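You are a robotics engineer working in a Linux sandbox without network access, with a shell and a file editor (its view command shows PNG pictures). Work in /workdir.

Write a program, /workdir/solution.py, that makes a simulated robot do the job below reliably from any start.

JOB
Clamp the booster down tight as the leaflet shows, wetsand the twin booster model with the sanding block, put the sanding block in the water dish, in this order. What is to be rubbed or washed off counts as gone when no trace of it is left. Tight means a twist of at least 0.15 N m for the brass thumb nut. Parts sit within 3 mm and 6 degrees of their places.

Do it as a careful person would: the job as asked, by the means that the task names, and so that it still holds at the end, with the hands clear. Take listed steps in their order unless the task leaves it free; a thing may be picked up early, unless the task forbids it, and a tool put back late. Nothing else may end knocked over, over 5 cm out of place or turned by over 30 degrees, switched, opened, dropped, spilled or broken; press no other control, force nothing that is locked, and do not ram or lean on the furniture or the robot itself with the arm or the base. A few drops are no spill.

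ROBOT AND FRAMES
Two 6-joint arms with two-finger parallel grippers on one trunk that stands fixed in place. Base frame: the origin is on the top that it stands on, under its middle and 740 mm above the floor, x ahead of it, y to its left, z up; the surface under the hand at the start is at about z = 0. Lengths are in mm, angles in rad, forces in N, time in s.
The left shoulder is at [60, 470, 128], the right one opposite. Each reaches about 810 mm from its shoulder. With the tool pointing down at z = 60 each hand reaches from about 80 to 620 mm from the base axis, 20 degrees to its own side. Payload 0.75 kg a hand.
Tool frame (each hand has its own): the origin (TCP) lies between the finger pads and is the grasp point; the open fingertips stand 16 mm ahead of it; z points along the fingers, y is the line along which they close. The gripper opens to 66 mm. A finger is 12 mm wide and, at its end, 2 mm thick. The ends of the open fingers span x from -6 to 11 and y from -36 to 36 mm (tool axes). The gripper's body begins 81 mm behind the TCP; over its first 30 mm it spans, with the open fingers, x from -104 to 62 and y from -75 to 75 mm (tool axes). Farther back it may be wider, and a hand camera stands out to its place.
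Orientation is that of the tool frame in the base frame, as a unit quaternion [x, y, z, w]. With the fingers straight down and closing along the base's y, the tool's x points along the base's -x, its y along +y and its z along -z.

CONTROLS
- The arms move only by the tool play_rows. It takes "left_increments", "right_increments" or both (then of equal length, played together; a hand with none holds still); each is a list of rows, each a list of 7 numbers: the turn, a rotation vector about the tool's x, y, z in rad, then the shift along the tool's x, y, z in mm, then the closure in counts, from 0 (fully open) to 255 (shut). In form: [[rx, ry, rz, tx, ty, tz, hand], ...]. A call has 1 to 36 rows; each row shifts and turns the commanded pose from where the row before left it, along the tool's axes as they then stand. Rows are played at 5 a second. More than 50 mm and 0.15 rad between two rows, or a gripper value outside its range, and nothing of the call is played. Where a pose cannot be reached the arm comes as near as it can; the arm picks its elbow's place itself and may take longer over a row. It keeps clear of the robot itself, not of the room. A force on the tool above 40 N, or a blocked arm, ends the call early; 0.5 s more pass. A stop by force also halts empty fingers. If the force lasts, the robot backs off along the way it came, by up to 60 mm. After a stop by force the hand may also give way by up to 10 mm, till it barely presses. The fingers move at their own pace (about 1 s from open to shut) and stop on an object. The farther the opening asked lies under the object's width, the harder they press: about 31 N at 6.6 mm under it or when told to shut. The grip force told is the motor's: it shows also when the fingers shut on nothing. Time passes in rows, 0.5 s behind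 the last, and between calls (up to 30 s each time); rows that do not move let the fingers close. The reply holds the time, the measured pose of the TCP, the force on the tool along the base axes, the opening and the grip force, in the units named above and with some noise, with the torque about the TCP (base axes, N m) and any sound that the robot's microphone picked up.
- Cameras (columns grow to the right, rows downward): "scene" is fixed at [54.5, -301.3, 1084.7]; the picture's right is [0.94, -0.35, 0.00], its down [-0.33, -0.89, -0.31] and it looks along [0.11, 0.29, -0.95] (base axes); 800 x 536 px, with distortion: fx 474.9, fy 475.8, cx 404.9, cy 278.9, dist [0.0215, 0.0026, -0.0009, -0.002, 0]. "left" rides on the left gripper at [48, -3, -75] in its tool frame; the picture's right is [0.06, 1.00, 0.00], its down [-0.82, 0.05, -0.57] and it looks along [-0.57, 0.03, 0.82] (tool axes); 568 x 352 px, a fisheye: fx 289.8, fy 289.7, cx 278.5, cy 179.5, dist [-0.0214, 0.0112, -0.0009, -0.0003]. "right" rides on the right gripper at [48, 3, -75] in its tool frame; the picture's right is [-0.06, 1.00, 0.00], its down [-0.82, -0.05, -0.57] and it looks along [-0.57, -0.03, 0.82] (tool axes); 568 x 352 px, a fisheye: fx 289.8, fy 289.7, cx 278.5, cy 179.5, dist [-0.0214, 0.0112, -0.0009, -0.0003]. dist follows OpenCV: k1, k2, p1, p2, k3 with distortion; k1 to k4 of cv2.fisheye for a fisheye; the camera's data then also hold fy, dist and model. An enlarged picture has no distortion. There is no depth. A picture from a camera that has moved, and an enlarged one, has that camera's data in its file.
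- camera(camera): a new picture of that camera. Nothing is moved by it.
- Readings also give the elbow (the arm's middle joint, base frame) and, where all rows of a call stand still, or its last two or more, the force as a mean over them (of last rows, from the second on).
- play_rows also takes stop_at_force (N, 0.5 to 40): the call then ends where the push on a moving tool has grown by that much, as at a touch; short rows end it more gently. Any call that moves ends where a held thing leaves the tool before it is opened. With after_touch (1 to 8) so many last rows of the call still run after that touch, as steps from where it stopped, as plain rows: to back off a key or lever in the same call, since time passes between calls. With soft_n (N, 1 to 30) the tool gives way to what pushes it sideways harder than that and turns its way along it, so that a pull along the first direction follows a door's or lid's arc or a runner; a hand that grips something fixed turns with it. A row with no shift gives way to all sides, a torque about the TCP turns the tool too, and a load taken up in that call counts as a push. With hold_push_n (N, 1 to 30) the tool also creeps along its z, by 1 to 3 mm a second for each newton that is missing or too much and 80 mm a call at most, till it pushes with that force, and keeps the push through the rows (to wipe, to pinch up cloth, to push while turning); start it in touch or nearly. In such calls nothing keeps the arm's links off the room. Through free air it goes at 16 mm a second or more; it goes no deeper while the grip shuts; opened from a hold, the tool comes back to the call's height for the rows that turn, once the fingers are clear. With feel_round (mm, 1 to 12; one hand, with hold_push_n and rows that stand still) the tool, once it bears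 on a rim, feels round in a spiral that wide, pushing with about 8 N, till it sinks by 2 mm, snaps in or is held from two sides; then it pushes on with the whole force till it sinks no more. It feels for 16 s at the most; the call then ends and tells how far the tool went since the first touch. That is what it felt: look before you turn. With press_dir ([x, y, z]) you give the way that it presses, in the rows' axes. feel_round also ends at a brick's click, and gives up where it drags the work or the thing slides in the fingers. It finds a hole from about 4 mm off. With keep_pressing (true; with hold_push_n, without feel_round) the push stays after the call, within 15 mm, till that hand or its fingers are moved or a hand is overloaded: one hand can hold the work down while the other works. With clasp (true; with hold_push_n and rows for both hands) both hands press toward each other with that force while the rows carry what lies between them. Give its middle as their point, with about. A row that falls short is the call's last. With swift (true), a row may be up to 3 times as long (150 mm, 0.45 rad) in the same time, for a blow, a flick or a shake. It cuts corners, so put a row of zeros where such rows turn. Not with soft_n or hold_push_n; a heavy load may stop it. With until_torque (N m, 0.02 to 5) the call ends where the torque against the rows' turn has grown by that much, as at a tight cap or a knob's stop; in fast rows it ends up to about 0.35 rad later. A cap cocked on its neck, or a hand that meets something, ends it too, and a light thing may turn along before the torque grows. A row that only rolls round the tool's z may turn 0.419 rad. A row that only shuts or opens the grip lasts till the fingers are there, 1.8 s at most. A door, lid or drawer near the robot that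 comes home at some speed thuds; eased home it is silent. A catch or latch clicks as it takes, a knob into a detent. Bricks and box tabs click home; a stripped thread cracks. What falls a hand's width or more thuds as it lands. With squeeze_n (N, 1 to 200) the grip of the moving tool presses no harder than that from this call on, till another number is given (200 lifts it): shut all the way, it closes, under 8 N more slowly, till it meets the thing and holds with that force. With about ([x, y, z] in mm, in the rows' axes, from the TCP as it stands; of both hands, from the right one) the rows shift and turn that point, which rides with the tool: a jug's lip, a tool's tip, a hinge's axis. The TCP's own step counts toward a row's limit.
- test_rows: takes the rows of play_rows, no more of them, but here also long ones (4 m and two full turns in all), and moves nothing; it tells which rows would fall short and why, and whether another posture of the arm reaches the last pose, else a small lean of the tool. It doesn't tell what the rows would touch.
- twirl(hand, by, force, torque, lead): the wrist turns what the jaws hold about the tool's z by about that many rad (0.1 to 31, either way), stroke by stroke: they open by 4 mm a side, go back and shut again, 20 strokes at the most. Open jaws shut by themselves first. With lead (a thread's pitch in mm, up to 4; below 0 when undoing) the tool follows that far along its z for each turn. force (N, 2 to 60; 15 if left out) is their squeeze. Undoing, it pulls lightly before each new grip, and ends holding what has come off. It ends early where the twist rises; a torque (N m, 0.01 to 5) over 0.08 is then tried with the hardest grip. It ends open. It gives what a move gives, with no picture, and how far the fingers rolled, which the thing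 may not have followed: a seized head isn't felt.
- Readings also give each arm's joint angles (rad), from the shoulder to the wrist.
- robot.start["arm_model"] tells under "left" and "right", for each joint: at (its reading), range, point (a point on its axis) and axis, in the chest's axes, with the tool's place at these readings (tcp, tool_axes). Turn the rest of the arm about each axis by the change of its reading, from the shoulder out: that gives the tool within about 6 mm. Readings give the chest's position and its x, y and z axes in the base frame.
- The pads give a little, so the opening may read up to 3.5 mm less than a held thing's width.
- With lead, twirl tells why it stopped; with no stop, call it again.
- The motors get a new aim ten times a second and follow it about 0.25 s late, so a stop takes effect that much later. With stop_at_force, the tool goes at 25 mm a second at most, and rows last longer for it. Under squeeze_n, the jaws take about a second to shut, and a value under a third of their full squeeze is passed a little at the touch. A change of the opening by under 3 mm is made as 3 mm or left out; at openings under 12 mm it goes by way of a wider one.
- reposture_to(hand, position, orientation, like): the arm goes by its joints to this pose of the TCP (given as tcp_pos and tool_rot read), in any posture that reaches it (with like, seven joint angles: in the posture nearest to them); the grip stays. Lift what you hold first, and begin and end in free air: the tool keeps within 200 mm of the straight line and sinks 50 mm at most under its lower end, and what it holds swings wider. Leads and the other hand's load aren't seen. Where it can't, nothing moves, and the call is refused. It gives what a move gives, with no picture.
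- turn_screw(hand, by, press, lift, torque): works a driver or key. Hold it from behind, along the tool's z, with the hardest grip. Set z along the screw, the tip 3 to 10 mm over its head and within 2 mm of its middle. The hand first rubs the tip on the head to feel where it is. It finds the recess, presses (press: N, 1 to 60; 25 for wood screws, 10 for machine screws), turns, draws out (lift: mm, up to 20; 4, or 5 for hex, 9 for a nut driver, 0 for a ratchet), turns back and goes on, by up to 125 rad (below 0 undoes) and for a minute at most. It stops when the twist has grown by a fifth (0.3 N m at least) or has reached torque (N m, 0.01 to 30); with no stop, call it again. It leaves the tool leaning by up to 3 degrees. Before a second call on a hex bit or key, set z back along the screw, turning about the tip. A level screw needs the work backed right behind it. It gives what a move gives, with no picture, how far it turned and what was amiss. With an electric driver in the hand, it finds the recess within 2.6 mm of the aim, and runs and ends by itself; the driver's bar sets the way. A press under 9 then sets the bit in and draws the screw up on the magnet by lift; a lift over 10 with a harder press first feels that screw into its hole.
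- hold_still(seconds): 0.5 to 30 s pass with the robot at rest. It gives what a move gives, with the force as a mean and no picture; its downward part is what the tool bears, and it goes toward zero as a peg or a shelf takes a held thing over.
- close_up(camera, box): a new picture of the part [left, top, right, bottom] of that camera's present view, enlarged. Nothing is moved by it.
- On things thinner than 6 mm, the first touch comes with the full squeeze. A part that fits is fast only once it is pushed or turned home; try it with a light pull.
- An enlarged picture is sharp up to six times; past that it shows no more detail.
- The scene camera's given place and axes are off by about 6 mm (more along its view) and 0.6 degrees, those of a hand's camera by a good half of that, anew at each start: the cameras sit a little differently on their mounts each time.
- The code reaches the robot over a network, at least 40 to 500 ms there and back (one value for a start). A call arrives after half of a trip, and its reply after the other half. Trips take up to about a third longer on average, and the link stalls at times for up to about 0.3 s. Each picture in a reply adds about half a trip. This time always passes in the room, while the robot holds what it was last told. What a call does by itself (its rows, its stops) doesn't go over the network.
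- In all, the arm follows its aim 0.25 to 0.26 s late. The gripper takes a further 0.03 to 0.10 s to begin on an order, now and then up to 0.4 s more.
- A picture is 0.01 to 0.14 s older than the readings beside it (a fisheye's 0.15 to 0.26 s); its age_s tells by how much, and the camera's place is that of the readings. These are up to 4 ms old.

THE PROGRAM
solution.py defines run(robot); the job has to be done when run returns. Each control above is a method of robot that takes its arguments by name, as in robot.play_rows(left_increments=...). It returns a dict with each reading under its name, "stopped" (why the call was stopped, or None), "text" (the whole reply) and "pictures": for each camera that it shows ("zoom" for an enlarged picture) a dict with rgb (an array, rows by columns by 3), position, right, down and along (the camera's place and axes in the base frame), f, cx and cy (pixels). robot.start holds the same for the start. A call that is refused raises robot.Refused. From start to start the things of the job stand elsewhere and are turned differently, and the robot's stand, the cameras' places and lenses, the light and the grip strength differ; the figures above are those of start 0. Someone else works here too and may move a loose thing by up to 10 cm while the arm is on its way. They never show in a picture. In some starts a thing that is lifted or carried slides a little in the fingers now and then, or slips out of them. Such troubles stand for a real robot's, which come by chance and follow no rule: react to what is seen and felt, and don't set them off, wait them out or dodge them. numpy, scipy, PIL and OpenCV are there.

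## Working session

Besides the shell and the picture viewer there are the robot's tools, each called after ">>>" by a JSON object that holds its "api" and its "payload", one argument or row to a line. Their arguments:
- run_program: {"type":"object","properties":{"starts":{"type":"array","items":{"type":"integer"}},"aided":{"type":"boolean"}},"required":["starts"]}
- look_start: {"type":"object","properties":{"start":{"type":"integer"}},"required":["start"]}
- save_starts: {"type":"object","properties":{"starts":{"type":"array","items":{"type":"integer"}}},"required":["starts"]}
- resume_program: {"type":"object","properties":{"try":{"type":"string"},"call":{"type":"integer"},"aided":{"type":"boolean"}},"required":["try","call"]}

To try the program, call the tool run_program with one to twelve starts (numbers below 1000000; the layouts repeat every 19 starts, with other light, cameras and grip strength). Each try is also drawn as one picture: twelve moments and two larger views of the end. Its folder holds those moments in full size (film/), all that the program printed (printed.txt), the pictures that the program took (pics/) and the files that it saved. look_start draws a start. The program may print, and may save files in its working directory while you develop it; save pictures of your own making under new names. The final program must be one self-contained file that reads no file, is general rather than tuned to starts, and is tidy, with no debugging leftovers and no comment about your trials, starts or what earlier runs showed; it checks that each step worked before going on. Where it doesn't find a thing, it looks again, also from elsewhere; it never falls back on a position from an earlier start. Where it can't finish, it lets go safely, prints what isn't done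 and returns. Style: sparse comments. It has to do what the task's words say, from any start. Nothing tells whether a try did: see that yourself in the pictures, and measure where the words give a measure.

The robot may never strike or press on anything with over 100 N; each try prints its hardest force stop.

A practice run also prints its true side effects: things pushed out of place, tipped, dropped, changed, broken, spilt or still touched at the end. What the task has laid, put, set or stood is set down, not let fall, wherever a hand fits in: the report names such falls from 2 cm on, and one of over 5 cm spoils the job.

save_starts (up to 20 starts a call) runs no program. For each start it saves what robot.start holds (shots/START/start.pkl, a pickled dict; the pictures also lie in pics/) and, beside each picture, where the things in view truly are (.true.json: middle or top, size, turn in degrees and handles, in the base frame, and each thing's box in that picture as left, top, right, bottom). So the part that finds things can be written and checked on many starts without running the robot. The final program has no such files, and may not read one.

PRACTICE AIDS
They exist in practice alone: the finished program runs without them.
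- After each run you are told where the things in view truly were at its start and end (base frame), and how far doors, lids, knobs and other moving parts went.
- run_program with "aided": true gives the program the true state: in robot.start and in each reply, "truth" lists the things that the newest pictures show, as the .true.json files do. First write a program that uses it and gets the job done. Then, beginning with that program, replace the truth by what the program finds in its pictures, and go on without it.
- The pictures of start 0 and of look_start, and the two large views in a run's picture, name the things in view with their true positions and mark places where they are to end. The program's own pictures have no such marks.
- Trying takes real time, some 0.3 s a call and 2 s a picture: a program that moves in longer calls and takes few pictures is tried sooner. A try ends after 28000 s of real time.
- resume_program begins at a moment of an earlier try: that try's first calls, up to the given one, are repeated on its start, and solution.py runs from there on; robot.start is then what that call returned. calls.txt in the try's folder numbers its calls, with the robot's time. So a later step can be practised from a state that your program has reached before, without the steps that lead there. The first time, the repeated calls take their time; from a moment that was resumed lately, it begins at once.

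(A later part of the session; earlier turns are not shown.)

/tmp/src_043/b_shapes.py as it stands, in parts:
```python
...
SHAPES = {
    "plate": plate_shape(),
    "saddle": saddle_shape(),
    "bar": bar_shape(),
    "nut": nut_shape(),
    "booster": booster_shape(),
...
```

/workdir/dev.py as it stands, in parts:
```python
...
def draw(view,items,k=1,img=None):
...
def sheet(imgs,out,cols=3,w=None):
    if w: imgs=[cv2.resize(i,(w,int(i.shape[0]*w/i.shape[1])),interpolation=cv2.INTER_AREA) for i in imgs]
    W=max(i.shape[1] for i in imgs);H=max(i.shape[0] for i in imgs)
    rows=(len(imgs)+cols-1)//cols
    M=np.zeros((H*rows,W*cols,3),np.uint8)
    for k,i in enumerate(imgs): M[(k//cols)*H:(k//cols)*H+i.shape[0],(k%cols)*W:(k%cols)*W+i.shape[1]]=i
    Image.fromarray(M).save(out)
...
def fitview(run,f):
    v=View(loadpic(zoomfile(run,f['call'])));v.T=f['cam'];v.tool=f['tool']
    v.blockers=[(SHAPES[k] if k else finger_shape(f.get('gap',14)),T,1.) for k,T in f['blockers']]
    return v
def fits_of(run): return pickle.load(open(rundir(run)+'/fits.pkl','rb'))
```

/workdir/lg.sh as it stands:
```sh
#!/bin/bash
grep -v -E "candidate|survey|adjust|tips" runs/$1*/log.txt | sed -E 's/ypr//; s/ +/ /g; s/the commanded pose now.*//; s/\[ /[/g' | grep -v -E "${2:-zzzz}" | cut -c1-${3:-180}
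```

>>> {"api": "run_program", "payload": {
  "starts": [109,202,222,123,130,131,132,114,115,117,118,119]
}}

```text
start 109: the program ran to its end; ended at 1203 s after 655 calls; force stops 0; side effects: booster is still touched; picture: runs/043_start109/film.png
truly, at the start (base frame, mm): cradle plate middle [269.0, -61.0, 52.0], turned -149.0 degrees; twin booster model middle [425.0, 200.0, 24.0], turned -90.0 degrees; blue saddle middle [277.0, 109.0, 19.0], turned 90.0 degrees; blue saddle middle [265.0, 174.0, 19.0], turned -89.0 degrees; blue saddle middle [265.0, 224.0, 19.0], turned -90.0 degrees; orange clamp bar middle [122.0, 219.0, 11.0], turned -100.0 degrees; orange clamp bar middle [234.0, 300.0, 19.0], turned -124.0 degrees; brass thumb nut middle [348.0, -215.0, 16.0], turned 173.0 degrees; brass thumb nut middle [400.0, -394.0, 16.0], turned 26.0 degrees; sanding block middle [316.0, -265.0, 20.0], turned 159.0 degrees; wet dish top [216.0, -325.0, 13.0], turned 84.0 degrees; sanding board middle [360.0, -50.0, 4.0], turned -90.0 degrees; water dish middle [216.0, -325.0, 24.0], turned 84.0 degrees; cradle leaflet middle [634.0, -71.0, 133.0], turned -90.0 degrees
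truly, at the end (base frame, mm): cradle plate middle [268.0, -60.0, 52.0], turned -149.0 degrees; twin booster model middle [252.0, -90.0, 147.0], turned -149.0 degrees; blue saddle middle [268.0, -59.0, 35.0], turned 31.0 degrees; blue saddle middle [187.0, -107.0, 35.0], turned -150.0 degrees; blue saddle middle [349.0, -12.0, 35.0], turned -150.0 degrees; orange clamp bar middle [122.0, 219.0, 11.0], turned -100.0 degrees; orange clamp bar middle [234.0, 300.0, 19.0], turned -124.0 degrees; brass thumb nut middle [348.0, -215.0, 16.0], turned 173.0 degrees; brass thumb nut middle [400.0, -394.0, 16.0], turned 26.0 degrees; sanding block middle [316.0, -265.0, 20.0], turned 159.0 degrees; wet dish top [216.0, -325.0, 13.0], turned 84.0 degrees; sanding board middle [360.0, -50.0, 4.0], turned -90.0 degrees; water dish middle [216.0, -325.0, 24.0], turned 84.0 degrees; cradle leaflet middle [634.0, -71.0, 133.0], turned -90.0 degrees
fitting a saddle: the saddle is not where it was seen
fitting a booster: the booster does not pass the studs
fitting a booster: the left arm was stopped on its way
fitting a booster: the plate is not where it was seen
fitting a booster: there is no place to put the booster down
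fitting a booster: there is no place to put the booster down
fitting a booster: there is no place to put the booster down
fitting a booster: there is no place to put the booster down
Not done: fitting a booster; fitting a bar; fitting a bar; fitting a nut; fitting a nut; sanding; putting the block in the dish

start 202: the program ran to its end; ended at 3885 s after 1710 calls; force stops 0; side effects: harm booked: primer damage (booster, law work: 0 to 2); picture: runs/043_start202/film.png
truly, at the start (base frame, mm): cradle plate middle [275.0, -123.0, 51.0], turned 168.0 degrees; twin booster model middle [425.0, 200.0, 24.0], turned -90.0 degrees; blue saddle middle [324.0, 42.0, 19.0], turned -100.0 degrees; blue saddle middle [136.0, 120.0, 11.0], turned -151.0 degrees; blue saddle middle [297.0, 305.0, 19.0], turned -72.0 degrees; orange clamp bar middle [228.0, 342.0, 15.0], turned 2.0 degrees; orange clamp bar middle [44.0, 231.0, 11.0], turned -148.0 degrees; brass thumb nut middle [457.0, -104.0, 16.0], turned -19.0 degrees; brass thumb nut middle [417.0, -379.0, 16.0], turned 78.0 degrees; sanding block middle [325.0, -245.0, 20.0], turned -175.0 degrees; wet dish top [256.0, -368.0, 13.0], turned -173.0 degrees; sanding board middle [360.0, -50.0, 4.0], turned -90.0 degrees; cradle leaflet middle [635.0, -50.0, 133.0], turned -90.0 degrees; water dish middle [256.0, -368.0, 24.0], turned -173.0 degrees; folded blue t-shirt middle [387.0, 540.0, 31.0], turned -89.0 degrees
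truly, at the end (base frame, mm): cradle plate middle [271.0, -123.0, 51.0], turned 169.0 degrees; twin booster model middle [272.0, -123.0, 52.0], turned -11.0 degrees; blue saddle middle [271.0, -123.0, 33.0], turned -11.0 degrees; blue saddle middle [363.0, -141.0, 34.0], turned 169.0 degrees; blue saddle middle [179.0, -104.0, 32.0], turned -11.0 degrees; orange clamp bar middle [178.0, -104.0, 68.0], turned 169.0 degrees; orange clamp bar middle [362.0, -142.0, 70.0], turned 169.0 degrees; brass thumb nut middle [363.0, -142.0, 88.0], turned 47.0 degrees; brass thumb nut middle [178.0, -105.0, 86.0], turned 162.0 degrees; sanding block middle [256.0, -369.0, 25.0], turned -151.0 degrees; wet dish top [256.0, -368.0, 13.0], turned -173.0 degrees; folded blue t-shirt middle [387.0, 540.0, 31.0], turned -89.0 degrees; water dish middle [256.0, -368.0, 24.0], turned -173.0 degrees; folded blue t-shirt middle [397.0, 545.0, 10.0], turned -91.0 degrees
fitting a saddle: the saddle is not where it was seen
fitting a booster: the booster does not go down to its seat
sanding: specks may be left on the booster

start 222: the program ran to its end; ended at 1903 s after 893 calls; force stops 0; side effects: none; picture: runs/043_start222/film.png
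truly, at the start (base frame, mm): cradle plate middle [310.0, 0.0, 52.0], turned -90.0 degrees; twin booster model middle [425.0, 250.0, 24.0], turned -90.0 degrees; blue saddle middle [173.0, -108.0, 15.0], turned -101.0 degrees; blue saddle middle [91.0, 170.0, 11.0], turned 87.0 degrees; blue saddle middle [265.0, 274.0, 19.0], turned -90.0 degrees; orange clamp bar middle [137.0, 266.0, 11.0], turned 128.0 degrees; orange clamp bar middle [265.0, 342.0, 19.0], turned 118.0 degrees; brass thumb nut middle [442.0, -109.0, 16.0], turned 141.0 degrees; brass thumb nut middle [400.0, -368.0, 16.0], turned -55.0 degrees; sanding block middle [191.0, 96.0, 18.0], turned -49.0 degrees; wet dish top [238.0, -262.0, 13.0], turned 140.0 degrees; sanding board middle [360.0, 0.0, 4.0], turned -90.0 degrees; water dish middle [238.0, -262.0, 24.0], turned 140.0 degrees; cradle leaflet middle [642.0, 1.0, 133.0], turned -91.0 degrees
truly, at the end (base frame, mm): cradle plate middle [310.0, 0.0, 52.0], turned -90.0 degrees; twin booster model middle [311.0, 2.0, 53.0], turned 90.0 degrees; blue saddle middle [311.0, 0.0, 35.0], turned -90.0 degrees; blue saddle middle [310.0, -94.0, 35.0], turned -90.0 degrees; blue saddle middle [311.0, 94.0, 35.0], turned -90.0 degrees; orange clamp bar middle [311.0, -93.0, 70.0], turned 90.0 degrees; orange clamp bar middle [354.0, 346.0, 19.0], turned 116.0 degrees; brass thumb nut middle [442.0, -109.0, 16.0], turned 141.0 degrees; brass thumb nut middle [400.0, -368.0, 16.0], turned -55.0 degrees; sanding block middle [191.0, 96.0, 18.0], turned -48.0 degrees; wet dish top [238.0, -262.0, 13.0], turned 140.0 degrees; folded blue t-shirt middle [387.0, 590.0, 31.0], turned -89.0 degrees; folded blue t-shirt middle [397.0, 595.0, 10.0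], turned -91.0 degrees; water dish middle [238.0, -262.0, 24.0], turned 140.0 degrees
fitting a bar: the bar is not where it was seen
fitting a bar: no hand can bring the bar to its place
fitting a bar: no hand can bring the bar to its place
fitting a bar: no hand can bring the bar to its place
fitting a bar: no hand can bring the bar to its place
fitting a bar: no hand can bring the bar to its place
fitting a bar: no hand can bring the bar to its place
Not done: fitting a bar; fitting a nut; fitting a nut; sanding; putting the block in the dish

start 123: the program ran to its end; ended at 1716 s after 858 calls; force stops 0; side effects: none; picture: runs/043_start123/film.png
truly, at the start (base frame, mm): cradle plate middle [317.0, -89.0, 52.0], turned 151.0 degrees; twin booster model middle [425.0, 200.0, 24.0], turned -90.0 degrees; blue saddle middle [119.0, 130.0, 11.0], turned -24.0 degrees; blue saddle middle [315.0, 175.0, 19.0], turned 101.0 degrees; blue saddle middle [289.0, 341.0, 19.0], turned 93.0 degrees; orange clamp bar middle [185.0, 218.0, 15.0], turned 160.0 degrees; orange clamp bar middle [199.0, 323.0, 15.0], turned 37.0 degrees; brass thumb nut middle [440.0, -264.0, 16.0], turned -71.0 degrees; brass thumb nut middle [373.0, -365.0, 16.0], turned -24.0 degrees; sanding block middle [137.0, -261.0, 12.0], turned 23.0 degrees; wet dish top [254.0, -364.0, 13.0], turned -76.0 degrees; sanding board middle [360.0, -50.0, 4.0], turned -90.0 degrees; water dish middle [254.0, -364.0, 24.0], turned -76.0 degrees; cradle leaflet middle [635.0, -69.0, 133.0], turned -89.0 degrees
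truly, at the end (base frame, mm): cradle plate middle [315.0, -92.0, 52.0], turned 149.0 degrees; twin booster model middle [316.0, -92.0, 53.0], turned 149.0 degrees; blue saddle middle [396.0, -140.0, 34.0], turned -31.0 degrees; blue saddle middle [315.0, -92.0, 34.0], turned -31.0 degrees; blue saddle middle [235.0, -44.0, 34.0], turned 149.0 degrees; orange clamp bar middle [396.0, -139.0, 70.0], turned -31.0 degrees; orange clamp bar middle [235.0, -44.0, 70.0], turned 149.0 degrees; brass thumb nut middle [396.0, -140.0, 88.0], turned -82.0 degrees; brass thumb nut middle [234.0, -44.0, 88.0], turned 66.0 degrees; sanding block middle [253.0, -364.0, 25.0], turned 29.0 degrees; wet dish top [254.0, -364.0, 13.0], turned -76.0 degrees; folded blue t-shirt middle [387.0, 540.0, 31.0], turned -89.0 degrees; water dish middle [254.0, -364.0, 24.0], turned -76.0 degrees; folded blue t-shirt middle [397.0, 545.0, 10.0], turned -91.0 degrees
fitting a nut: the nut is not between the fingers
fitting a nut: the nut is not between the fingers

start 130: the program ran to its end; ended at 1892 s after 820 calls; force stops 0; side effects: none; picture: runs/043_start130/film.png
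truly, at the start (base frame, mm): cradle plate middle [288.0, -71.0, 51.0], turned 167.0 degrees; twin booster model middle [425.0, 200.0, 24.0], turned -90.0 degrees; blue saddle middle [87.0, 129.0, 11.0], turned -134.0 degrees; blue saddle middle [274.0, 165.0, 19.0], turned 90.0 degrees; blue saddle middle [255.0, 272.0, 19.0], turned 73.0 degrees; orange clamp bar middle [156.0, 203.0, 11.0], turned -86.0 degrees; orange clamp bar middle [281.0, 363.0, 15.0], turned -159.0 degrees; brass thumb nut middle [499.0, -203.0, 16.0], turned 3.0 degrees; brass thumb nut middle [461.0, -362.0, 16.0], turned 179.0 degrees; sanding block middle [177.0, 69.0, 16.0], turned 145.0 degrees; wet dish top [275.0, -360.0, 13.0], turned -90.0 degrees; sanding board middle [360.0, -50.0, 4.0], turned -90.0 degrees; cradle leaflet middle [640.0, -62.0, 133.0], turned -91.0 degrees; water dish middle [275.0, -360.0, 24.0], turned -90.0 degrees; folded blue t-shirt middle [387.0, 540.0, 31.0], turned -89.0 degrees; folded blue t-shirt middle [397.0, 544.0, 10.0], turned -91.0 degrees
truly, at the end (base frame, mm): cradle plate middle [284.0, -76.0, 51.0], turned 168.0 degrees; twin booster model middle [285.0, -76.0, 52.0], turned 168.0 degrees; blue saddle middle [376.0, -95.0, 34.0], turned 168.0 degrees; blue saddle middle [284.0, -75.0, 33.0], turned 168.0 degrees; blue saddle middle [192.0, -55.0, 32.0], turned -12.0 degrees; orange clamp bar middle [375.0, -95.0, 70.0], turned -12.0 degrees; orange clamp bar middle [192.0, -56.0, 68.0], turned -12.0 degrees; brass thumb nut middle [375.0, -96.0, 88.0], turned 38.0 degrees; brass thumb nut middle [191.0, -56.0, 86.0], turned -112.0 degrees; sanding block middle [274.0, -360.0, 25.0], turned 30.0 degrees; wet dish top [275.0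, -359.0, 13.0], turned -90.0 degrees; folded blue t-shirt middle [387.0, 540.0, 31.0], turned -89.0 degrees; water dish middle [275.0, -359.0, 24.0], turned -90.0 degrees; folded blue t-shirt middle [397.0, 544.0, 10.0], turned -91.0 degrees
fitting a booster: the booster does not pass the studs

start 131: the program ran to its end; ended at 2010 s after 847 calls; force stops 1, the hardest at 45 N; side effects: none; picture: runs/043_start131/film.png
truly, at the start (base frame, mm): cradle plate middle [310.0, -50.0, 52.0], turned -90.0 degrees; twin booster model middle [425.0, 200.0, 24.0], turned -90.0 degrees; blue saddle middle [100.0, 73.0, 11.0], turned 124.0 degrees; blue saddle middle [265.0, 174.0, 19.0], turned -89.0 degrees; blue saddle middle [189.0, 355.0, 11.0], turned -25.0 degrees; orange clamp bar middle [156.0, 193.0, 11.0], turned -48.0 degrees; orange clamp bar middle [296.0, 301.0, 19.0], turned 41.0 degrees; brass thumb nut middle [483.0, -207.0, 16.0], turned -84.0 degrees; brass thumb nut middle [438.0, -385.0, 16.0], turned -176.0 degrees; sanding block middle [269.0, -257.0, 20.0], turned 106.0 degrees; wet dish top [166.0, -256.0, 10.0], turned 177.0 degrees; sanding board middle [360.0, -50.0, 4.0], turned -90.0 degrees; water dish middle [165.0, -256.0, 21.0], turned 177.0 degrees; cradle leaflet middle [641.0, -28.0, 133.0], turned -91.0 degrees; folded blue t-shirt middle [387.0, 540.0, 31.0], turned -89.0 degrees; folded blue t-shirt middle [397.0, 545.0, 10.0], turned -91.0 degrees
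truly, at the end (base frame, mm): cradle plate middle [307.0, -51.0, 52.0], turned -91.0 degrees; twin booster model middle [308.0, -50.0, 53.0], turned 89.0 degrees; blue saddle middle [307.0, -145.0, 34.0], turned 89.0 degrees; blue saddle middle [308.0, -51.0, 34.0], turned -91.0 degrees; blue saddle middle [309.0, 43.0, 34.0], turned 89.0 degrees; orange clamp bar middle [307.0, -144.0, 70.0], turned -91.0 degrees; orange clamp bar middle [309.0, 43.0, 70.0], turned -91.0 degrees; brass thumb nut middle [306.0, -145.0, 88.0], turned -140.0 degrees; brass thumb nut middle [309.0, 43.0, 88.0], turned -164.0 degrees; sanding block middle [163.0, -256.0, 21.0], turned -115.0 degrees; wet dish top [164.0, -256.0, 9.0], turned 177.0 degrees; folded blue t-shirt middle [387.0, 540.0, 31.0], turned -89.0 degrees; folded blue t-shirt middle [397.0, 545.0, 10.0], turned -91.0 degrees; water dish middle [163.0, -256.0, 21.0], turned 177.0 degrees
fitting a saddle: the fingers met something beside the saddle

start 132: the program ran to its end; ended at 1823 s after 914 calls; force stops 0; side effects: none; picture: runs/043_start132/film.png
truly, at the start (base frame, mm): cradle plate middle [310.0, -50.0, 52.0], turned -90.0 degrees; twin booster model middle [425.0, 200.0, 24.0], turned -90.0 degrees; blue saddle middle [303.0, 336.0, 19.0], turned -168.0 degrees; blue saddle middle [265.0, 174.0, 19.0], turned -89.0 degrees; blue saddle middle [265.0, 224.0, 19.0], turned -90.0 degrees; orange clamp bar middle [265.0, 274.0, 19.0], turned -90.0 degrees; orange clamp bar middle [171.0, 283.0, 15.0], turned 128.0 degrees; brass thumb nut middle [344.0, -229.0, 16.0], turned 115.0 degrees; brass thumb nut middle [487.0, -332.0, 16.0], turned -100.0 degrees; sanding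 block middle [269.0, -378.0, 20.0], turned 72.0 degrees; wet dish top [82.0, -163.0, 5.0], turned 21.0 degrees; sanding board middle [360.0, -50.0, 4.0], turned -90.0 degrees; cradle leaflet middle [643.0, 1.0, 133.0], turned -90.0 degrees; water dish middle [82.0, -163.0, 16.0], turned 21.0 degrees
truly, at the end (base frame, mm): cradle plate middle [309.0, -49.0, 52.0], turned -90.0 degrees; twin booster model middle [309.0, -51.0, 53.0], turned 90.0 degrees; blue saddle middle [309.0, 45.0, 34.0], turned 90.0 degrees; blue saddle middle [309.0, -50.0, 34.0], turned -90.0 degrees; blue saddle middle [309.0, -144.0, 34.0], turned 90.0 degrees; orange clamp bar middle [309.0, -143.0, 70.0], turned -90.0 degrees; orange clamp bar middle [309.0, 44.0, 70.0], turned 91.0 degrees; brass thumb nut middle [309.0, -143.0, 88.0], turned 55.0 degrees; brass thumb nut middle [309.0, 45.0, 88.0], turned -75.0 degrees; sanding block middle [83.0, -163.0, 17.0], turned -92.0 degrees; wet dish top [82.0, -163.0, 5.0], turned 21.0 degrees; folded blue t-shirt middle [387.0, 540.0, 31.0], turned -89.0 degrees; folded blue t-shirt middle [397.0, 544.0, 10.0], turned -91.0 degrees; water dish middle [82.0, -163.0, 16.0], turned 21.0 degrees

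start 114: the program ran to its end; ended at 1681 s after 833 calls; force stops 0; side effects: none; picture: runs/043_start114/film.png
truly, at the start (base frame, mm): cradle plate middle [321.0, -135.0, 52.0], turned 0.0 degrees; twin booster model middle [428.0, 178.0, 24.0], turned -90.0 degrees; blue saddle middle [311.0, 134.0, 19.0], turned -153.0 degrees; blue saddle middle [101.0, 61.0, 11.0], turned -155.0 degrees; blue saddle middle [78.0, 324.0, 11.0], turned 179.0 degrees; orange clamp bar middle [63.0, 177.0, 11.0], turned -20.0 degrees; orange clamp bar middle [255.0, 324.0, 15.0], turned 60.0 degrees; brass thumb nut middle [460.0, -252.0, 16.0], turned -102.0 degrees; brass thumb nut middle [448.0, -316.0, 16.0], turned 110.0 degrees; sanding block middle [307.0, -284.0, 20.0], turned 13.0 degrees; wet dish top [277.0, -382.0, 13.0], turned -90.0 degrees; sanding board middle [362.0, -72.0, 4.0], turned -90.0 degrees; water dish middle [277.0, -382.0, 24.0], turned -90.0 degrees; cradle leaflet middle [635.0, -50.0, 133.0], turned -90.0 degrees
truly, at the end (base frame, mm): cradle plate middle [321.0, -136.0, 52.0], turned -1.0 degrees; twin booster model middle [322.0, -136.0, 53.0], turned -1.0 degrees; blue saddle middle [321.0, -136.0, 34.0], turned -1.0 degrees; blue saddle middle [227.0, -134.0, 34.0], turned 179.0 degrees; blue saddle middle [415.0, -138.0, 34.0], turned -1.0 degrees; orange clamp bar middle [227.0, -135.0, 70.0], turned -1.0 degrees; orange clamp bar middle [414.0, -138.0, 70.0], turned -1.0 degrees; brass thumb nut middle [227.0, -134.0, 88.0], turned 132.0 degrees; brass thumb nut middle [415.0, -138.0, 88.0], turned 22.0 degrees; sanding block middle [276.0, -381.0, 25.0], turned -160.0 degrees; wet dish top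 [277.0, -382.0, 13.0], turned -90.0 degrees; water dish middle [277.0, -382.0, 24.0], turned -90.0 degrees; folded blue t-shirt middle [387.0, 540.0, 31.0], turned -89.0 degrees; folded blue t-shirt middle [397.0, 544.0, 10.0], turned -91.0 degrees; sanding board middle [362.0, -72.0, 4.0], turned -90.0 degrees
fitting a saddle: the saddle is not where it was seen

start 115: the program ran to its end; ended at 634 s after 343 calls; force stops 0; side effects: none; picture: runs/043_start115/film.png
truly, at the start (base frame, mm): cradle plate middle [275.0, -152.0, 51.0], turned 1.0 degrees; twin booster model middle [425.0, 200.0, 24.0], turned -90.0 degrees; blue saddle middle [242.0, 98.0, 19.0], turned -47.0 degrees; blue saddle middle [265.0, 174.0, 19.0], turned -89.0 degrees; blue saddle middle [272.0, 239.0, 19.0], turned -153.0 degrees; orange clamp bar middle [155.0, 215.0, 11.0], turned -32.0 degrees; orange clamp bar middle [243.0, 351.0, 15.0], turned 36.0 degrees; brass thumb nut middle [487.0, 4.0, 16.0], turned -114.0 degrees; brass thumb nut middle [425.0, -386.0, 16.0], turned -151.0 degrees; sanding block middle [120.0, -261.0, 12.0], turned 139.0 degrees; wet dish top [260.0, -376.0, 13.0], turned -22.0 degrees; sanding board middle [360.0, -50.0, 4.0], turned -90.0 degrees; cradle leaflet middle [635.0, -50.0, 133.0], turned -90.0 degrees; water dish middle [260.0, -376.0, 24.0], turned -22.0 degrees; folded blue t-shirt middle [387.0, 540.0, 31.0], turned -89.0 degrees; folded blue t-shirt middle [397.0, 544.0, 10.0], turned -91.0 degrees
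truly, at the end (base frame, mm): cradle plate middle [275.0, -152.0, 51.0], turned 1.0 degrees; twin booster model middle [425.0, 200.0, 24.0], turned -90.0 degrees; blue saddle middle [242.0, 98.0, 19.0], turned -47.0 degrees; blue saddle middle [265.0, 174.0, 19.0], turned -89.0 degrees; blue saddle middle [272.0, 239.0, 19.0], turned -153.0 degrees; orange clamp bar middle [155.0, 215.0, 11.0], turned -32.0 degrees; orange clamp bar middle [243.0, 351.0, 15.0], turned 36.0 degrees; brass thumb nut middle [487.0, 4.0, 16.0], turned -114.0 degrees; brass thumb nut middle [425.0, -386.0, 16.0], turned -151.0 degrees; sanding block middle [120.0, -261.0, 12.0], turned 139.0 degrees; wet dish top [260.0, -376.0, 13.0], turned -22.0 degrees; water dish middle [260.0, -376.0, 24.0], turned -22.0 degrees; folded blue t-shirt middle [387.0, 540.0, 31.0], turned -89.0 degrees; folded blue t-shirt middle [397.0, 544.0, 10.0], turned -91.0 degrees
fitting a saddle: the left arm does not reach there
fitting a saddle: the left arm does not reach there
fitting a saddle: the left arm does not reach there
fitting a saddle: the left arm does not reach there
fitting a saddle: the left arm does not reach there
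fitting a saddle: the left arm does not reach there
fitting a saddle: the left arm does not reach there
Not done: fitting a saddle; fitting a saddle; fitting a saddle; fitting a booster; fitting a bar; fitting a bar; fitting a nut; fitting a nut; sanding; putting the block in the dish

start 117: the program ran to its end; ended at 1282 s after 677 calls; force stops 0; side effects: none; picture: runs/043_start117/film.png
truly, at the start (base frame, mm): cradle plate middle [313.0, -120.0, 52.0], turned -172.0 degrees; twin booster model middle [425.0, 100.0, 24.0], turned -90.0 degrees; blue saddle middle [321.0, 40.0, 19.0], turned -99.0 degrees; blue saddle middle [265.0, 74.0, 19.0], turned -89.0 degrees; blue saddle middle [114.0, 125.0, 11.0], turned 101.0 degrees; orange clamp bar middle [265.0, 174.0, 19.0], turned -90.0 degrees; orange clamp bar middle [265.0, 224.0, 19.0], turned -91.0 degrees; brass thumb nut middle [508.0, -148.0, 16.0], turned 119.0 degrees; brass thumb nut middle [474.0, -474.0, 16.0], turned -113.0 degrees; sanding block middle [181.0, -282.0, 17.0], turned 65.0 degrees; wet dish top [284.0, -408.0, 13.0], turned -135.0 degrees; sanding board middle [360.0, -150.0, 4.0], turned -90.0 degrees; water dish middle [284.0, -408.0, 24.0], turned -135.0 degrees; cradle leaflet middle [635.0, -150.0, 133.0], turned -90.0 degrees; folded blue t-shirt middle [387.0, 440.0, 31.0], turned -89.0 degrees; folded blue t-shirt middle [397.0, 444.0, 10.0], turned -91.0 degrees
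truly, at the end (base frame, mm): cradle plate middle [332.0, -97.0, 52.0], turned -178.0 degrees; twin booster model middle [334.0, -97.0, 53.0], turned 2.0 degrees; blue saddle middle [333.0, -97.0, 35.0], turned -178.0 degrees; blue saddle middle [238.0, -101.0, 34.0], turned -178.0 degrees; blue saddle middle [426.0, -94.0, 35.0], turned 2.0 degrees; orange clamp bar middle [238.0, -101.0, 70.0], turned 3.0 degrees; orange clamp bar middle [426.0, -93.0, 71.0], turned -177.0 degrees; brass thumb nut middle [238.0, -100.0, 88.0], turned -172.0 degrees; brass thumb nut middle [474.0, -474.0, 16.0], turned -113.0 degrees; sanding block middle [181.0, -282.0, 16.0], turned 66.0 degrees; wet dish top [284.0, -408.0, 13.0], turned -135.0 degrees; water dish middle [284.0, -408.0, 24.0], turned -135.0 degrees; folded blue t-shirt middle [387.0, 440.0, 31.0], turned -89.0 degrees; folded blue t-shirt middle [397.0, 444.0, 10.0], turned -91.0 degrees; sanding board middle [360.0, -150.0, 4.0], turned -90.0 degrees
fitting a bar: the bar is not where it was seen
fitting a nut: the nut is not between the fingers
fitting a nut: no hand reaches the nut on its stud
fitting a nut: no hand reaches the nut on its stud
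fitting a nut: no hand reaches the nut on its stud
fitting a nut: no hand reaches the nut on its stud
fitting a nut: no hand reaches the nut on its stud
fitting a nut: no hand reaches the nut on its stud
Not done: fitting a nut; fitting a nut; sanding; putting the block in the dish

start 118: the program ran to its end; ended at 1959 s after 1066 calls; force stops 0; side effects: booster broken; picture: runs/043_start118/film.png
truly, at the start (base frame, mm): cradle plate middle [250.0, -13.0, 52.0], turned -157.0 degrees; twin booster model middle [375.0, 250.0, 24.0], turned -90.0 degrees; blue saddle middle [61.0, 147.0, 11.0], turned 140.0 degrees; blue saddle middle [252.0, 161.0, 19.0], turned 83.0 degrees; blue saddle middle [215.0, 274.0, 19.0], turned -90.0 degrees; orange clamp bar middle [244.0, 327.0, 19.0], turned -113.0 degrees; orange clamp bar middle [195.0, 383.0, 19.0], turned 82.0 degrees; brass thumb nut middle [429.0, -70.0, 16.0], turned 28.0 degrees; brass thumb nut middle [418.0, -313.0, 16.0], turned 33.0 degrees; sanding block middle [137.0, -207.0, 17.0], turned -73.0 degrees; wet dish top [211.0, -312.0, 13.0], turned -15.0 degrees; water dish middle [211.0, -312.0, 24.0], turned -15.0 degrees; folded blue t-shirt middle [337.0, 590.0, 31.0], turned -89.0 degrees; folded blue t-shirt middle [347.0, 594.0, 10.0], turned -91.0 degrees; sanding board middle [310.0, 0.0, 4.0], turned -90.0 degrees; cradle leaflet middle [589.0, -9.0, 133.0], turned -90.0 degrees
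truly, at the end (base frame, mm): cradle plate middle [250.0, -13.0, 52.0], turned -157.0 degrees; twin booster model middle [-8899.0, 1201.0, -60724.0], turned 22.0 degrees; blue saddle middle [163.0, -50.0, 35.0], turned 23.0 degrees; blue saddle middle [250.0, -14.0, 35.0], turned 24.0 degrees; blue saddle middle [336.0, 25.0, 35.0], turned -157.0 degrees; orange clamp bar middle [244.0, 327.0, 19.0], turned -113.0 degrees; orange clamp bar middle [195.0, 383.0, 19.0], turned 82.0 degrees; brass thumb nut middle [429.0, -70.0, 16.0], turned 28.0 degrees; brass thumb nut middle [418.0, -313.0, 16.0], turned 33.0 degrees; sanding block middle [137.0, -207.0, 17.0], turned -74.0 degrees; wet dish top [211.0, -312.0, 13.0], turned -15.0 degrees; folded blue t-shirt middle [337.0, 590.0, 31.0], turned -89.0 degrees; folded blue t-shirt middle [347.0, 594.0, 10.0], turned -91.0 degrees; water dish middle [211.0, -312.0, 24.0], turned -15.0 degrees
fitting a booster: the left arm was stopped on its way
fitting a booster: the booster does not pass the studs
fitting a booster: the booster is not in its place
fitting a booster: not all things are found
fitting a booster: not all things are found
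fitting a booster: not all things are found
fitting a booster: not all things are found
Not done: fitting a booster; fitting a bar; fitting a bar; fitting a nut; fitting a nut; sanding; putting the block in the dish

start 119: the program ran to its end; ended at 1755 s after 865 calls; force stops 0; side effects: none; picture: runs/043_start119/film.png
truly, at the start (base frame, mm): cradle plate middle [294.0, -62.0, 52.0], turned -90.0 degrees; twin booster model middle [411.0, 187.0, 24.0], turned -90.0 degrees; blue saddle middle [218.0, 162.0, 19.0], turned 87.0 degrees; blue saddle middle [190.0, 53.0, 19.0], turned 48.0 degrees; blue saddle middle [267.0, 256.0, 19.0], turned -129.0 degrees; orange clamp bar middle [168.0, 248.0, 15.0], turned 97.0 degrees; orange clamp bar middle [64.0, 246.0, 11.0], turned 75.0 degrees; brass thumb nut middle [423.0, -181.0, 16.0], turned -106.0 degrees; brass thumb nut middle [406.0, -423.0, 16.0], turned -50.0 degrees; sanding block middle [236.0, -361.0, 20.0], turned -17.0 degrees; wet dish top [125.0, -276.0, 5.0], turned -29.0 degrees; sanding board middle [344.0, -62.0, 4.0], turned -90.0 degrees; cradle leaflet middle [636.0, -97.0, 133.0], turned -93.0 degrees; water dish middle [125.0, -276.0, 16.0], turned -29.0 degrees; folded blue t-shirt middle [387.0, 540.0, 31.0], turned -89.0 degrees
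truly, at the end (base frame, mm): cradle plate middle [290.0, -54.0, 52.0], turned -91.0 degrees; twin booster model middle [290.0, -53.0, 53.0], turned -91.0 degrees; blue saddle middle [288.0, -148.0, 34.0], turned -91.0 degrees; blue saddle middle [290.0, -54.0, 34.0], turned 89.0 degrees; blue saddle middle [291.0, 40.0, 34.0], turned 89.0 degrees; orange clamp bar middle [289.0, -148.0, 70.0], turned 90.0 degrees; orange clamp bar middle [292.0, 40.0, 70.0], turned 89.0 degrees; brass thumb nut middle [288.0, -148.0, 88.0], turned -152.0 degrees; brass thumb nut middle [291.0, 40.0, 88.0], turned -37.0 degrees; sanding block middle [124.0, -277.0, 17.0], turned 51.0 degrees; wet dish top [125.0, -276.0, 5.0], turned -29.0 degrees; folded blue t-shirt middle [387.0, 540.0, 31.0], turned -89.0 degrees; folded blue t-shirt middle [397.0, 545.0, 10.0], turned -91.0 degrees; water dish middle [125.0, -276.0, 16.0], turned -29.0 degrees
fitting a nut: the nut is not between the fingers
```

```bash
cd /workdir; ./lg.sh 043_start118 "rub|rose|opened|resynced" 330 | awk '/direct booster|via booster/{p=1} p' | head -70
```

```text
[222] direct booster left 0 3.9533333333333207
[227] fit booster 0.62/0.54 [375.9 249.2 8.7] [-90.6 -1. 3.1] moved [1.4 0.9 -0.9]
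[229] fit booster 0.65/0.48 [375.8 249.2 8.5] [-90.5 -0.6 2.3] moved [0.8 -0.4 0.4]
[232] settle 1 [-0.4 -0.7 1. -0. -0.1 0.1]
[233] l {'stop_at_force': 12} at [397.2 271.2 33.3] f [1.1, -0.3, 2.7] gap 39.3 
[235] shut 29.1 33.3 [-0.8 -0.2 -0.8]
[237] l {} at [396.2 272.3 79. ] f [0.4, 0.3, 0.3] gap 0.0 stopped in row 4 (left hand): the held thing left the tool; the commanded pose is now the measured one
[237] MISHAP fitting a booster Mishap('the left arm was stopped on its way') 
[307] direct booster left 0 3.9533333333333207
[315] fit booster 0.65/0.53 [376.1 257.1 9. ] [-90.6 -1.1 3.3] moved [2. 0.8 -1. ]
[317] fit booster 0.65/0.48 [375.6 257.1 8.1] [-90.6 -0.5 2.4] moved [0.6 -0.4 -0.1]
[319] settle 0 [0.3 -0.6 0.1 -0.1 -0.2 -0.2]
[320] l {'stop_at_force': 12} at [397.7 278.5 32.6] f [0.2, 0.1, 3.5] gap 39.5 
[322] shut 29.1 33.5 [-0.6 -0.4 0.1]
[325] fit booster 0.68/0.40 hold [1.5 -0.6 -0.5 2.3 0.6 -0.1]
[330] fit booster 0.64/0.41 hold [-1. -0.3 -0.1 1.7 0.8 -0. ]
[330] fit plate 0.51/0.23 [253.6 -21.7 2.5] [22.7 0.1 0.2] moved [4.6 -6.7 -6.3]
[334] fit booster 0.64/0.41 hold [-0.7 -0.3 -0.1 1.7 0.7 -0.1]
[339] settle 4 [-0.4 -0.1 0.4 0.3 0. -0.2]
[340] l {'stop_at_force': 10} at [224.7 -6.9 114.3] f [-2.8, 6.4, -0.8] gap 29.1 stopped in row 3 (left hand): the force on the tool changed by as much as was asked; 
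[340] MISHAP fitting a booster Mishap('the booster does not pass the studs') 
[349] fit booster 0.63/0.41 hold [-0.2 -0.3 -0.5 1.8 1.5 -0.1]
[351] l {'hold_push_n': 3} at [263. 172.4 30.6] f [-1.4, 1.1, 7.8] gap 29.1 
[351] set down, above by 1.214972146450119
[419] direct booster left 0 3.9533333333333207
[427] fit booster 0.63/0.50 [286.6 150.8 9.1] [0.1 1.5 3.8] moved [0.4 2.6 0.1]
[429] fit booster 0.63/0.44 [284.3 150.1 9.1] [0.2 0.2 2.7] moved [-2.9 0.6 1. ]
[431] settle 0 [-0.8 0.1 0.1 -0.3 0.2 0.1]
[432] l {'stop_at_force': 12} at [305.2 171.1 31.5] f [1.1, -1.6, 1.7] gap 39.0 
[433] shut 29.1 33.2 [-1.2 -0.6 1.1]
[436] fit booster 0.56/0.38 hold [-2.6 0.4 0.4 -1.2 0.2 0.1]
[440] fit booster 0.62/0.39 hold [-2.9 0.4 0.5 -1.1 0.3 0. ]
[440] fit plate 0.56/0.12 [237.9 -18.6 7.9] [23.1 -0.1 -0. ] moved [-15.6 3. 5.4]
[444] fit booster 0.60/0.39 hold [-2.9 0.5 0.5 -1.3 0.4 0.1]
[449] settle 4 [0. -0.1 -1. -0. -0. -0.1]
[450] l {'stop_at_force': 10} at [246.5 8. 87.1] f [0.4, -1.4, 1.2] gap 29.1 
[453] settle 2 [-0. -0.3 0.4 -0.1 -0. 0.3]
[454] l {'hold_push_n': 5} at [246.7 8.7 69.9] f [1.4, -1.1, 4.6] gap 29.1 
[454] pressed [0.3 -1.1 13.1 -0.3 -0.2 0.3]
[455] l {'hold_push_n': 5} at [246.3 9.5 69. ] f [0.5, -1.5, 7.8] gap 29.1 
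[455] pressed [-0. -0.3 12.1 -0.2 -0.2 0.4]
[456] l {'hold_push_n': 5, 'feel_round': 4} at [237.8 15. 63.5] f [1.1, -2.2, 0.9] gap 0.0 the left tool went since the first touch: [-8.7, 5.8, -5.6] heard: crash stopped in row 6 (left hand): the held thing left the tool; the commanded pose is now the measured one
[456] pressed [-9.2 5.6 6.5 0.1 -0.1 -0.8]
[461] fit booster 0.18/0.47 seat [-3.8 1.9 6.4 -0.3 -0.9 0.2]
[465] fit plate 0.52/0.40 [249.8 -14.4 8.1] [23.1 0.2 0.2] moved [11.9 4.2 0.2]
[466] fit booster 0.17/0.65 seat [-3.2 -2.7 -2. 1. 4.2 -2.2]
[470] fit plate 0.68/0.50 [248.4 -15. 7. ] [23. -0.1 -0.1] moved [-1.4 -0.6 -1.1]
[471] fit booster 0.19/0.62 seat [-4.6 5.3 4.5 14.8 1.2 0.1]
[475] fit plate 0.47/0.36 [248.9 -15.4 7.3] [23.3 -0. 0.2] moved [0.5 -0.4 0.3]
[476] fit booster 0.20/0.38 seat [5. -1.1 8.2 3.1 -2.9 -5.3]
[476] MISHAP fitting a booster Mishap('the booster is not in its place') 
[620] MISHAP fitting a booster Mishap('not all things are found') 
[764] MISHAP fitting a booster Mishap('not all things are found') 
[911] MISHAP fitting a booster Mishap('not all things are found') 
[1055] MISHAP fitting a booster Mishap('not all things are found') 
[1066] END t 1958.6 cpu 543
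```

```bash
cd /workdir && ./lg.sh 043_start109 "rub|rose|opened|resynced" 330 | awk '/direct booster|via booster/{p=1} p' | head -70
```

```text
[372] direct booster left 0 4.93057347379643
[377] fit booster 0.67/0.52 [429.1 197.1 7.9] [-90.4 0.6 6.3] moved [4. -4.6 -2.2]
[379] fit booster 0.68/0.45 [427.9 198. 9.4] [-90.4 0.4 2.5] moved [-0.1 1.1 1.2]
[383] settle 2 [0.1 -0. 0.3 -0.2 -0.2 0. ]
[384] l {'stop_at_force': 12} at [447.9 174.7 33.3] f [-0.3, 0.4, 1.7] gap 38.6 
[386] shut 29.4 23.8 [-0.9 -0.3 0.2]
[389] fit booster 0.78/0.38 hold [0.6 0.6 -0.5 -2. -0.1 0.1]
[393] fit booster 0.66/0.39 hold [-0.3 0.4 -0.1 -1.2 0.2 0.1]
[393] fit plate 0.68/0.16 [273.7 -67.7 1.8] [30.4 -0.2 0.4] moved [5.3 -6. -6.8]
[397] fit booster 0.69/0.38 hold [-0.1 0.5 -0.3 -1.6 0.1 0.1]
[402] settle 4 [0.8 -0.3 0.6 -0.1 0.1 -0.1]
[403] l {'stop_at_force': 10} at [281.8 -37.2 115.5] f [-5.0, 11.6, -3.4] gap 29.4 stopped in row 3 (left hand): the force on the tool changed by as much as was asked; 
[403] MISHAP fitting a booster Mishap('the booster does not pass the studs') 
[412] fit booster 0.68/0.37 hold [3.1 0.5 -0.6 -1.8 0.1 0.1]
[414] l {'hold_push_n': 3} at [336. 123.9 30.3] f [0.8, -0.6, 0.8] gap 29.4 
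[414] set down, above by 1.3909033603269378
[496] direct booster left 0 5.554829105059442
[504] fit booster 0.66/0.46 [328.7 100.1 9.5] [180. 0.3 2.9] moved [16.8 -3.5 1.4]
[506] fit booster 0.65/0.49 [328.7 100.2 9.5] [180. 0.3 3.4] moved [0.1 -1. 1.4]
[508] fit booster 0.68/0.46 [327.7 99.5 8.3] [180. 0.4 5. ] moved [-0.7 -1.8 0.2]
[514] settle 4 [-0.5 -0.1 0.2 0. -0.1 -0.1]
[515] l {'stop_at_force': 12} at [305.2 79.5 32. ] f [0.7, -1.4, 3.0] gap 38.9 
[517] shut 29.4 24.0 [-1.2 1.4 -0.3]
[520] fit booster 0.73/0.38 hold [0.5 0.4 -1.5 -1.6 0.7 0. ]
[521] l {} at [304.7 80.2 137.4] f [-1.2, 3.5, -1.4] gap 0.0 stopped in row 4 (left hand): the held thing left the tool; the commanded pose is now the measured one
[521] MISHAP fitting a booster Mishap('the left arm was stopped on its way') 
[606] direct booster left 0 5.554829105059442
[614] fit booster 0.57/0.51 [311.5 98.3 9.6] [179.6 0.1 3.6] moved [2.8 -7.9 -2.3]
[616] fit booster 0.64/0.45 [310.7 97.9 8.4] [179.6 0.2 5. ] moved [-0.5 -1.6 0.2]
[621] settle 3 [0.3 0.8 -0.5 0.1 -0.2 -0.2]
[622] l {'stop_at_force': 12} at [289.9 76.8 32.2] f [0.5, -1.6, 2.4] gap 38.9 
[624] shut 29.4 23.8 [-0.9 0.2 -0.5]
[627] fit booster 0.70/0.38 hold [-3.7 0.5 -1.3 -1.8 0.6 0.3]
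[631] fit booster 0.65/0.38 hold [-1.6 0.5 -1.3 -1.7 0.5 0.2]
[631] fit plate 0.28/0.17 [271.7 -66.6 7.1] [25.4 0.1 0.1] moved [-2. 1.2 5.3]
[631] MISHAP fitting a booster Mishap('the plate is not where it was seen') 
[635] MISHAP fitting a booster Mishap('there is no place to put the booster down') 
[639] MISHAP fitting a booster Mishap('there is no place to put the booster down') 
[643] MISHAP fitting a booster Mishap('there is no place to put the booster down') 
[647] MISHAP fitting a booster Mishap('there is no place to put the booster down') 
[655] END t 1202.6 cpu 259
```

View /workdir/runs/043_start118/film.png

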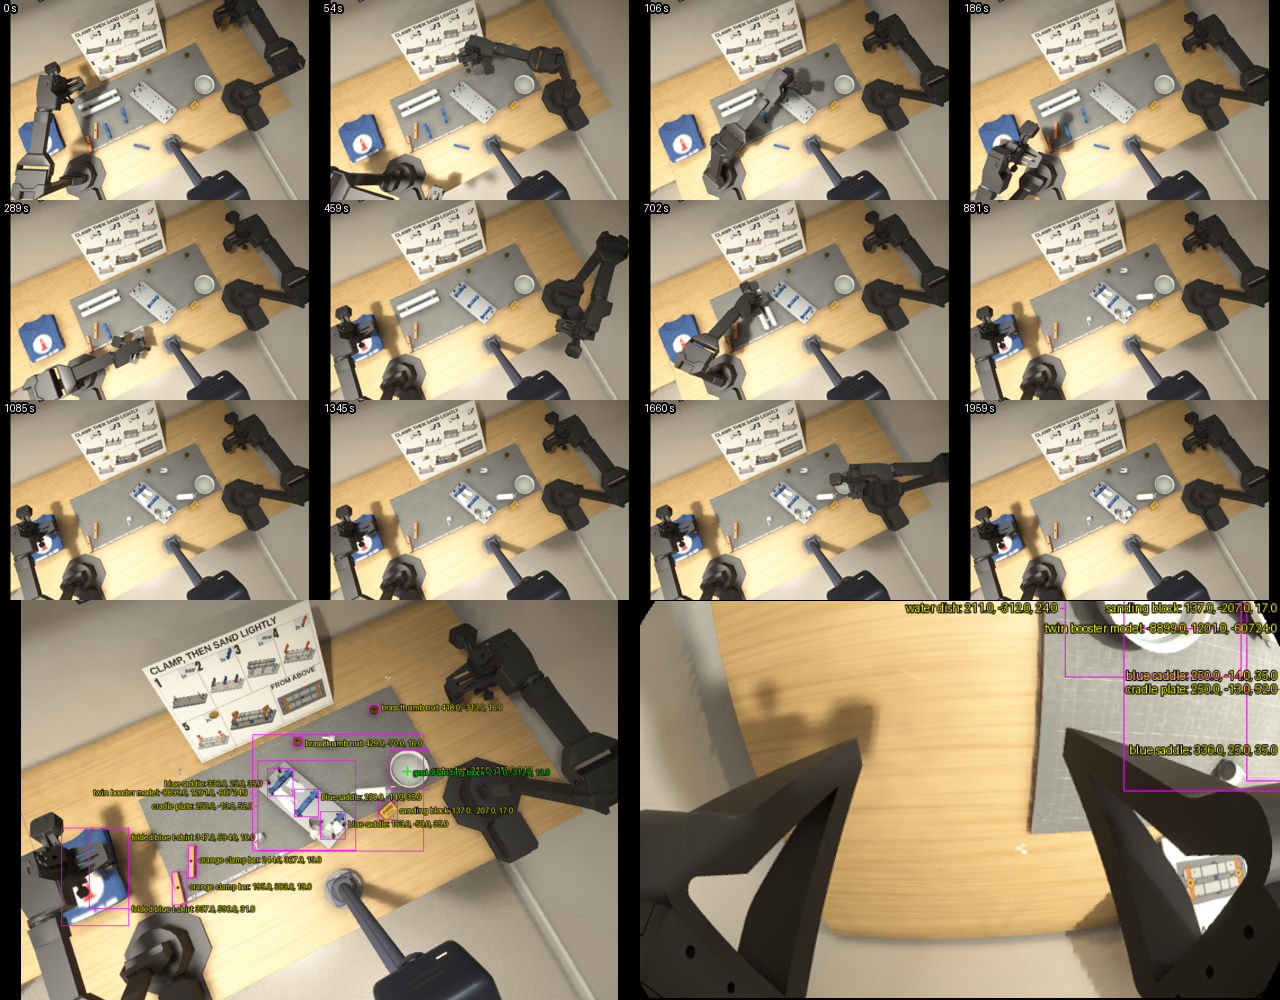

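```bash
cd /workdir && cat > t32.py <<'E'
from dev import *
ims=[]
for a in sys.argv[1:]:
    run,call,kind=a.split(':')
    f=[f for f in fits_of(run) if f['call']==int(call) and f['kind']==kind][0]
    v=fitview(run,f)
    im=draw(v,[(SHAPES[kind],f['T']),(SHAPES[kind],f['guess'])],2);cv2.putText(im,a,(5,30),0,1,(255,255,0),2);ims.append(im)
sheet(ims,'v/m.png',2,900)
E
python t32.py 043_start118:330:plate 043_start118:440:plate 043_start109:393:plate 043_start109:631:plate
```

```text
(no output)
```

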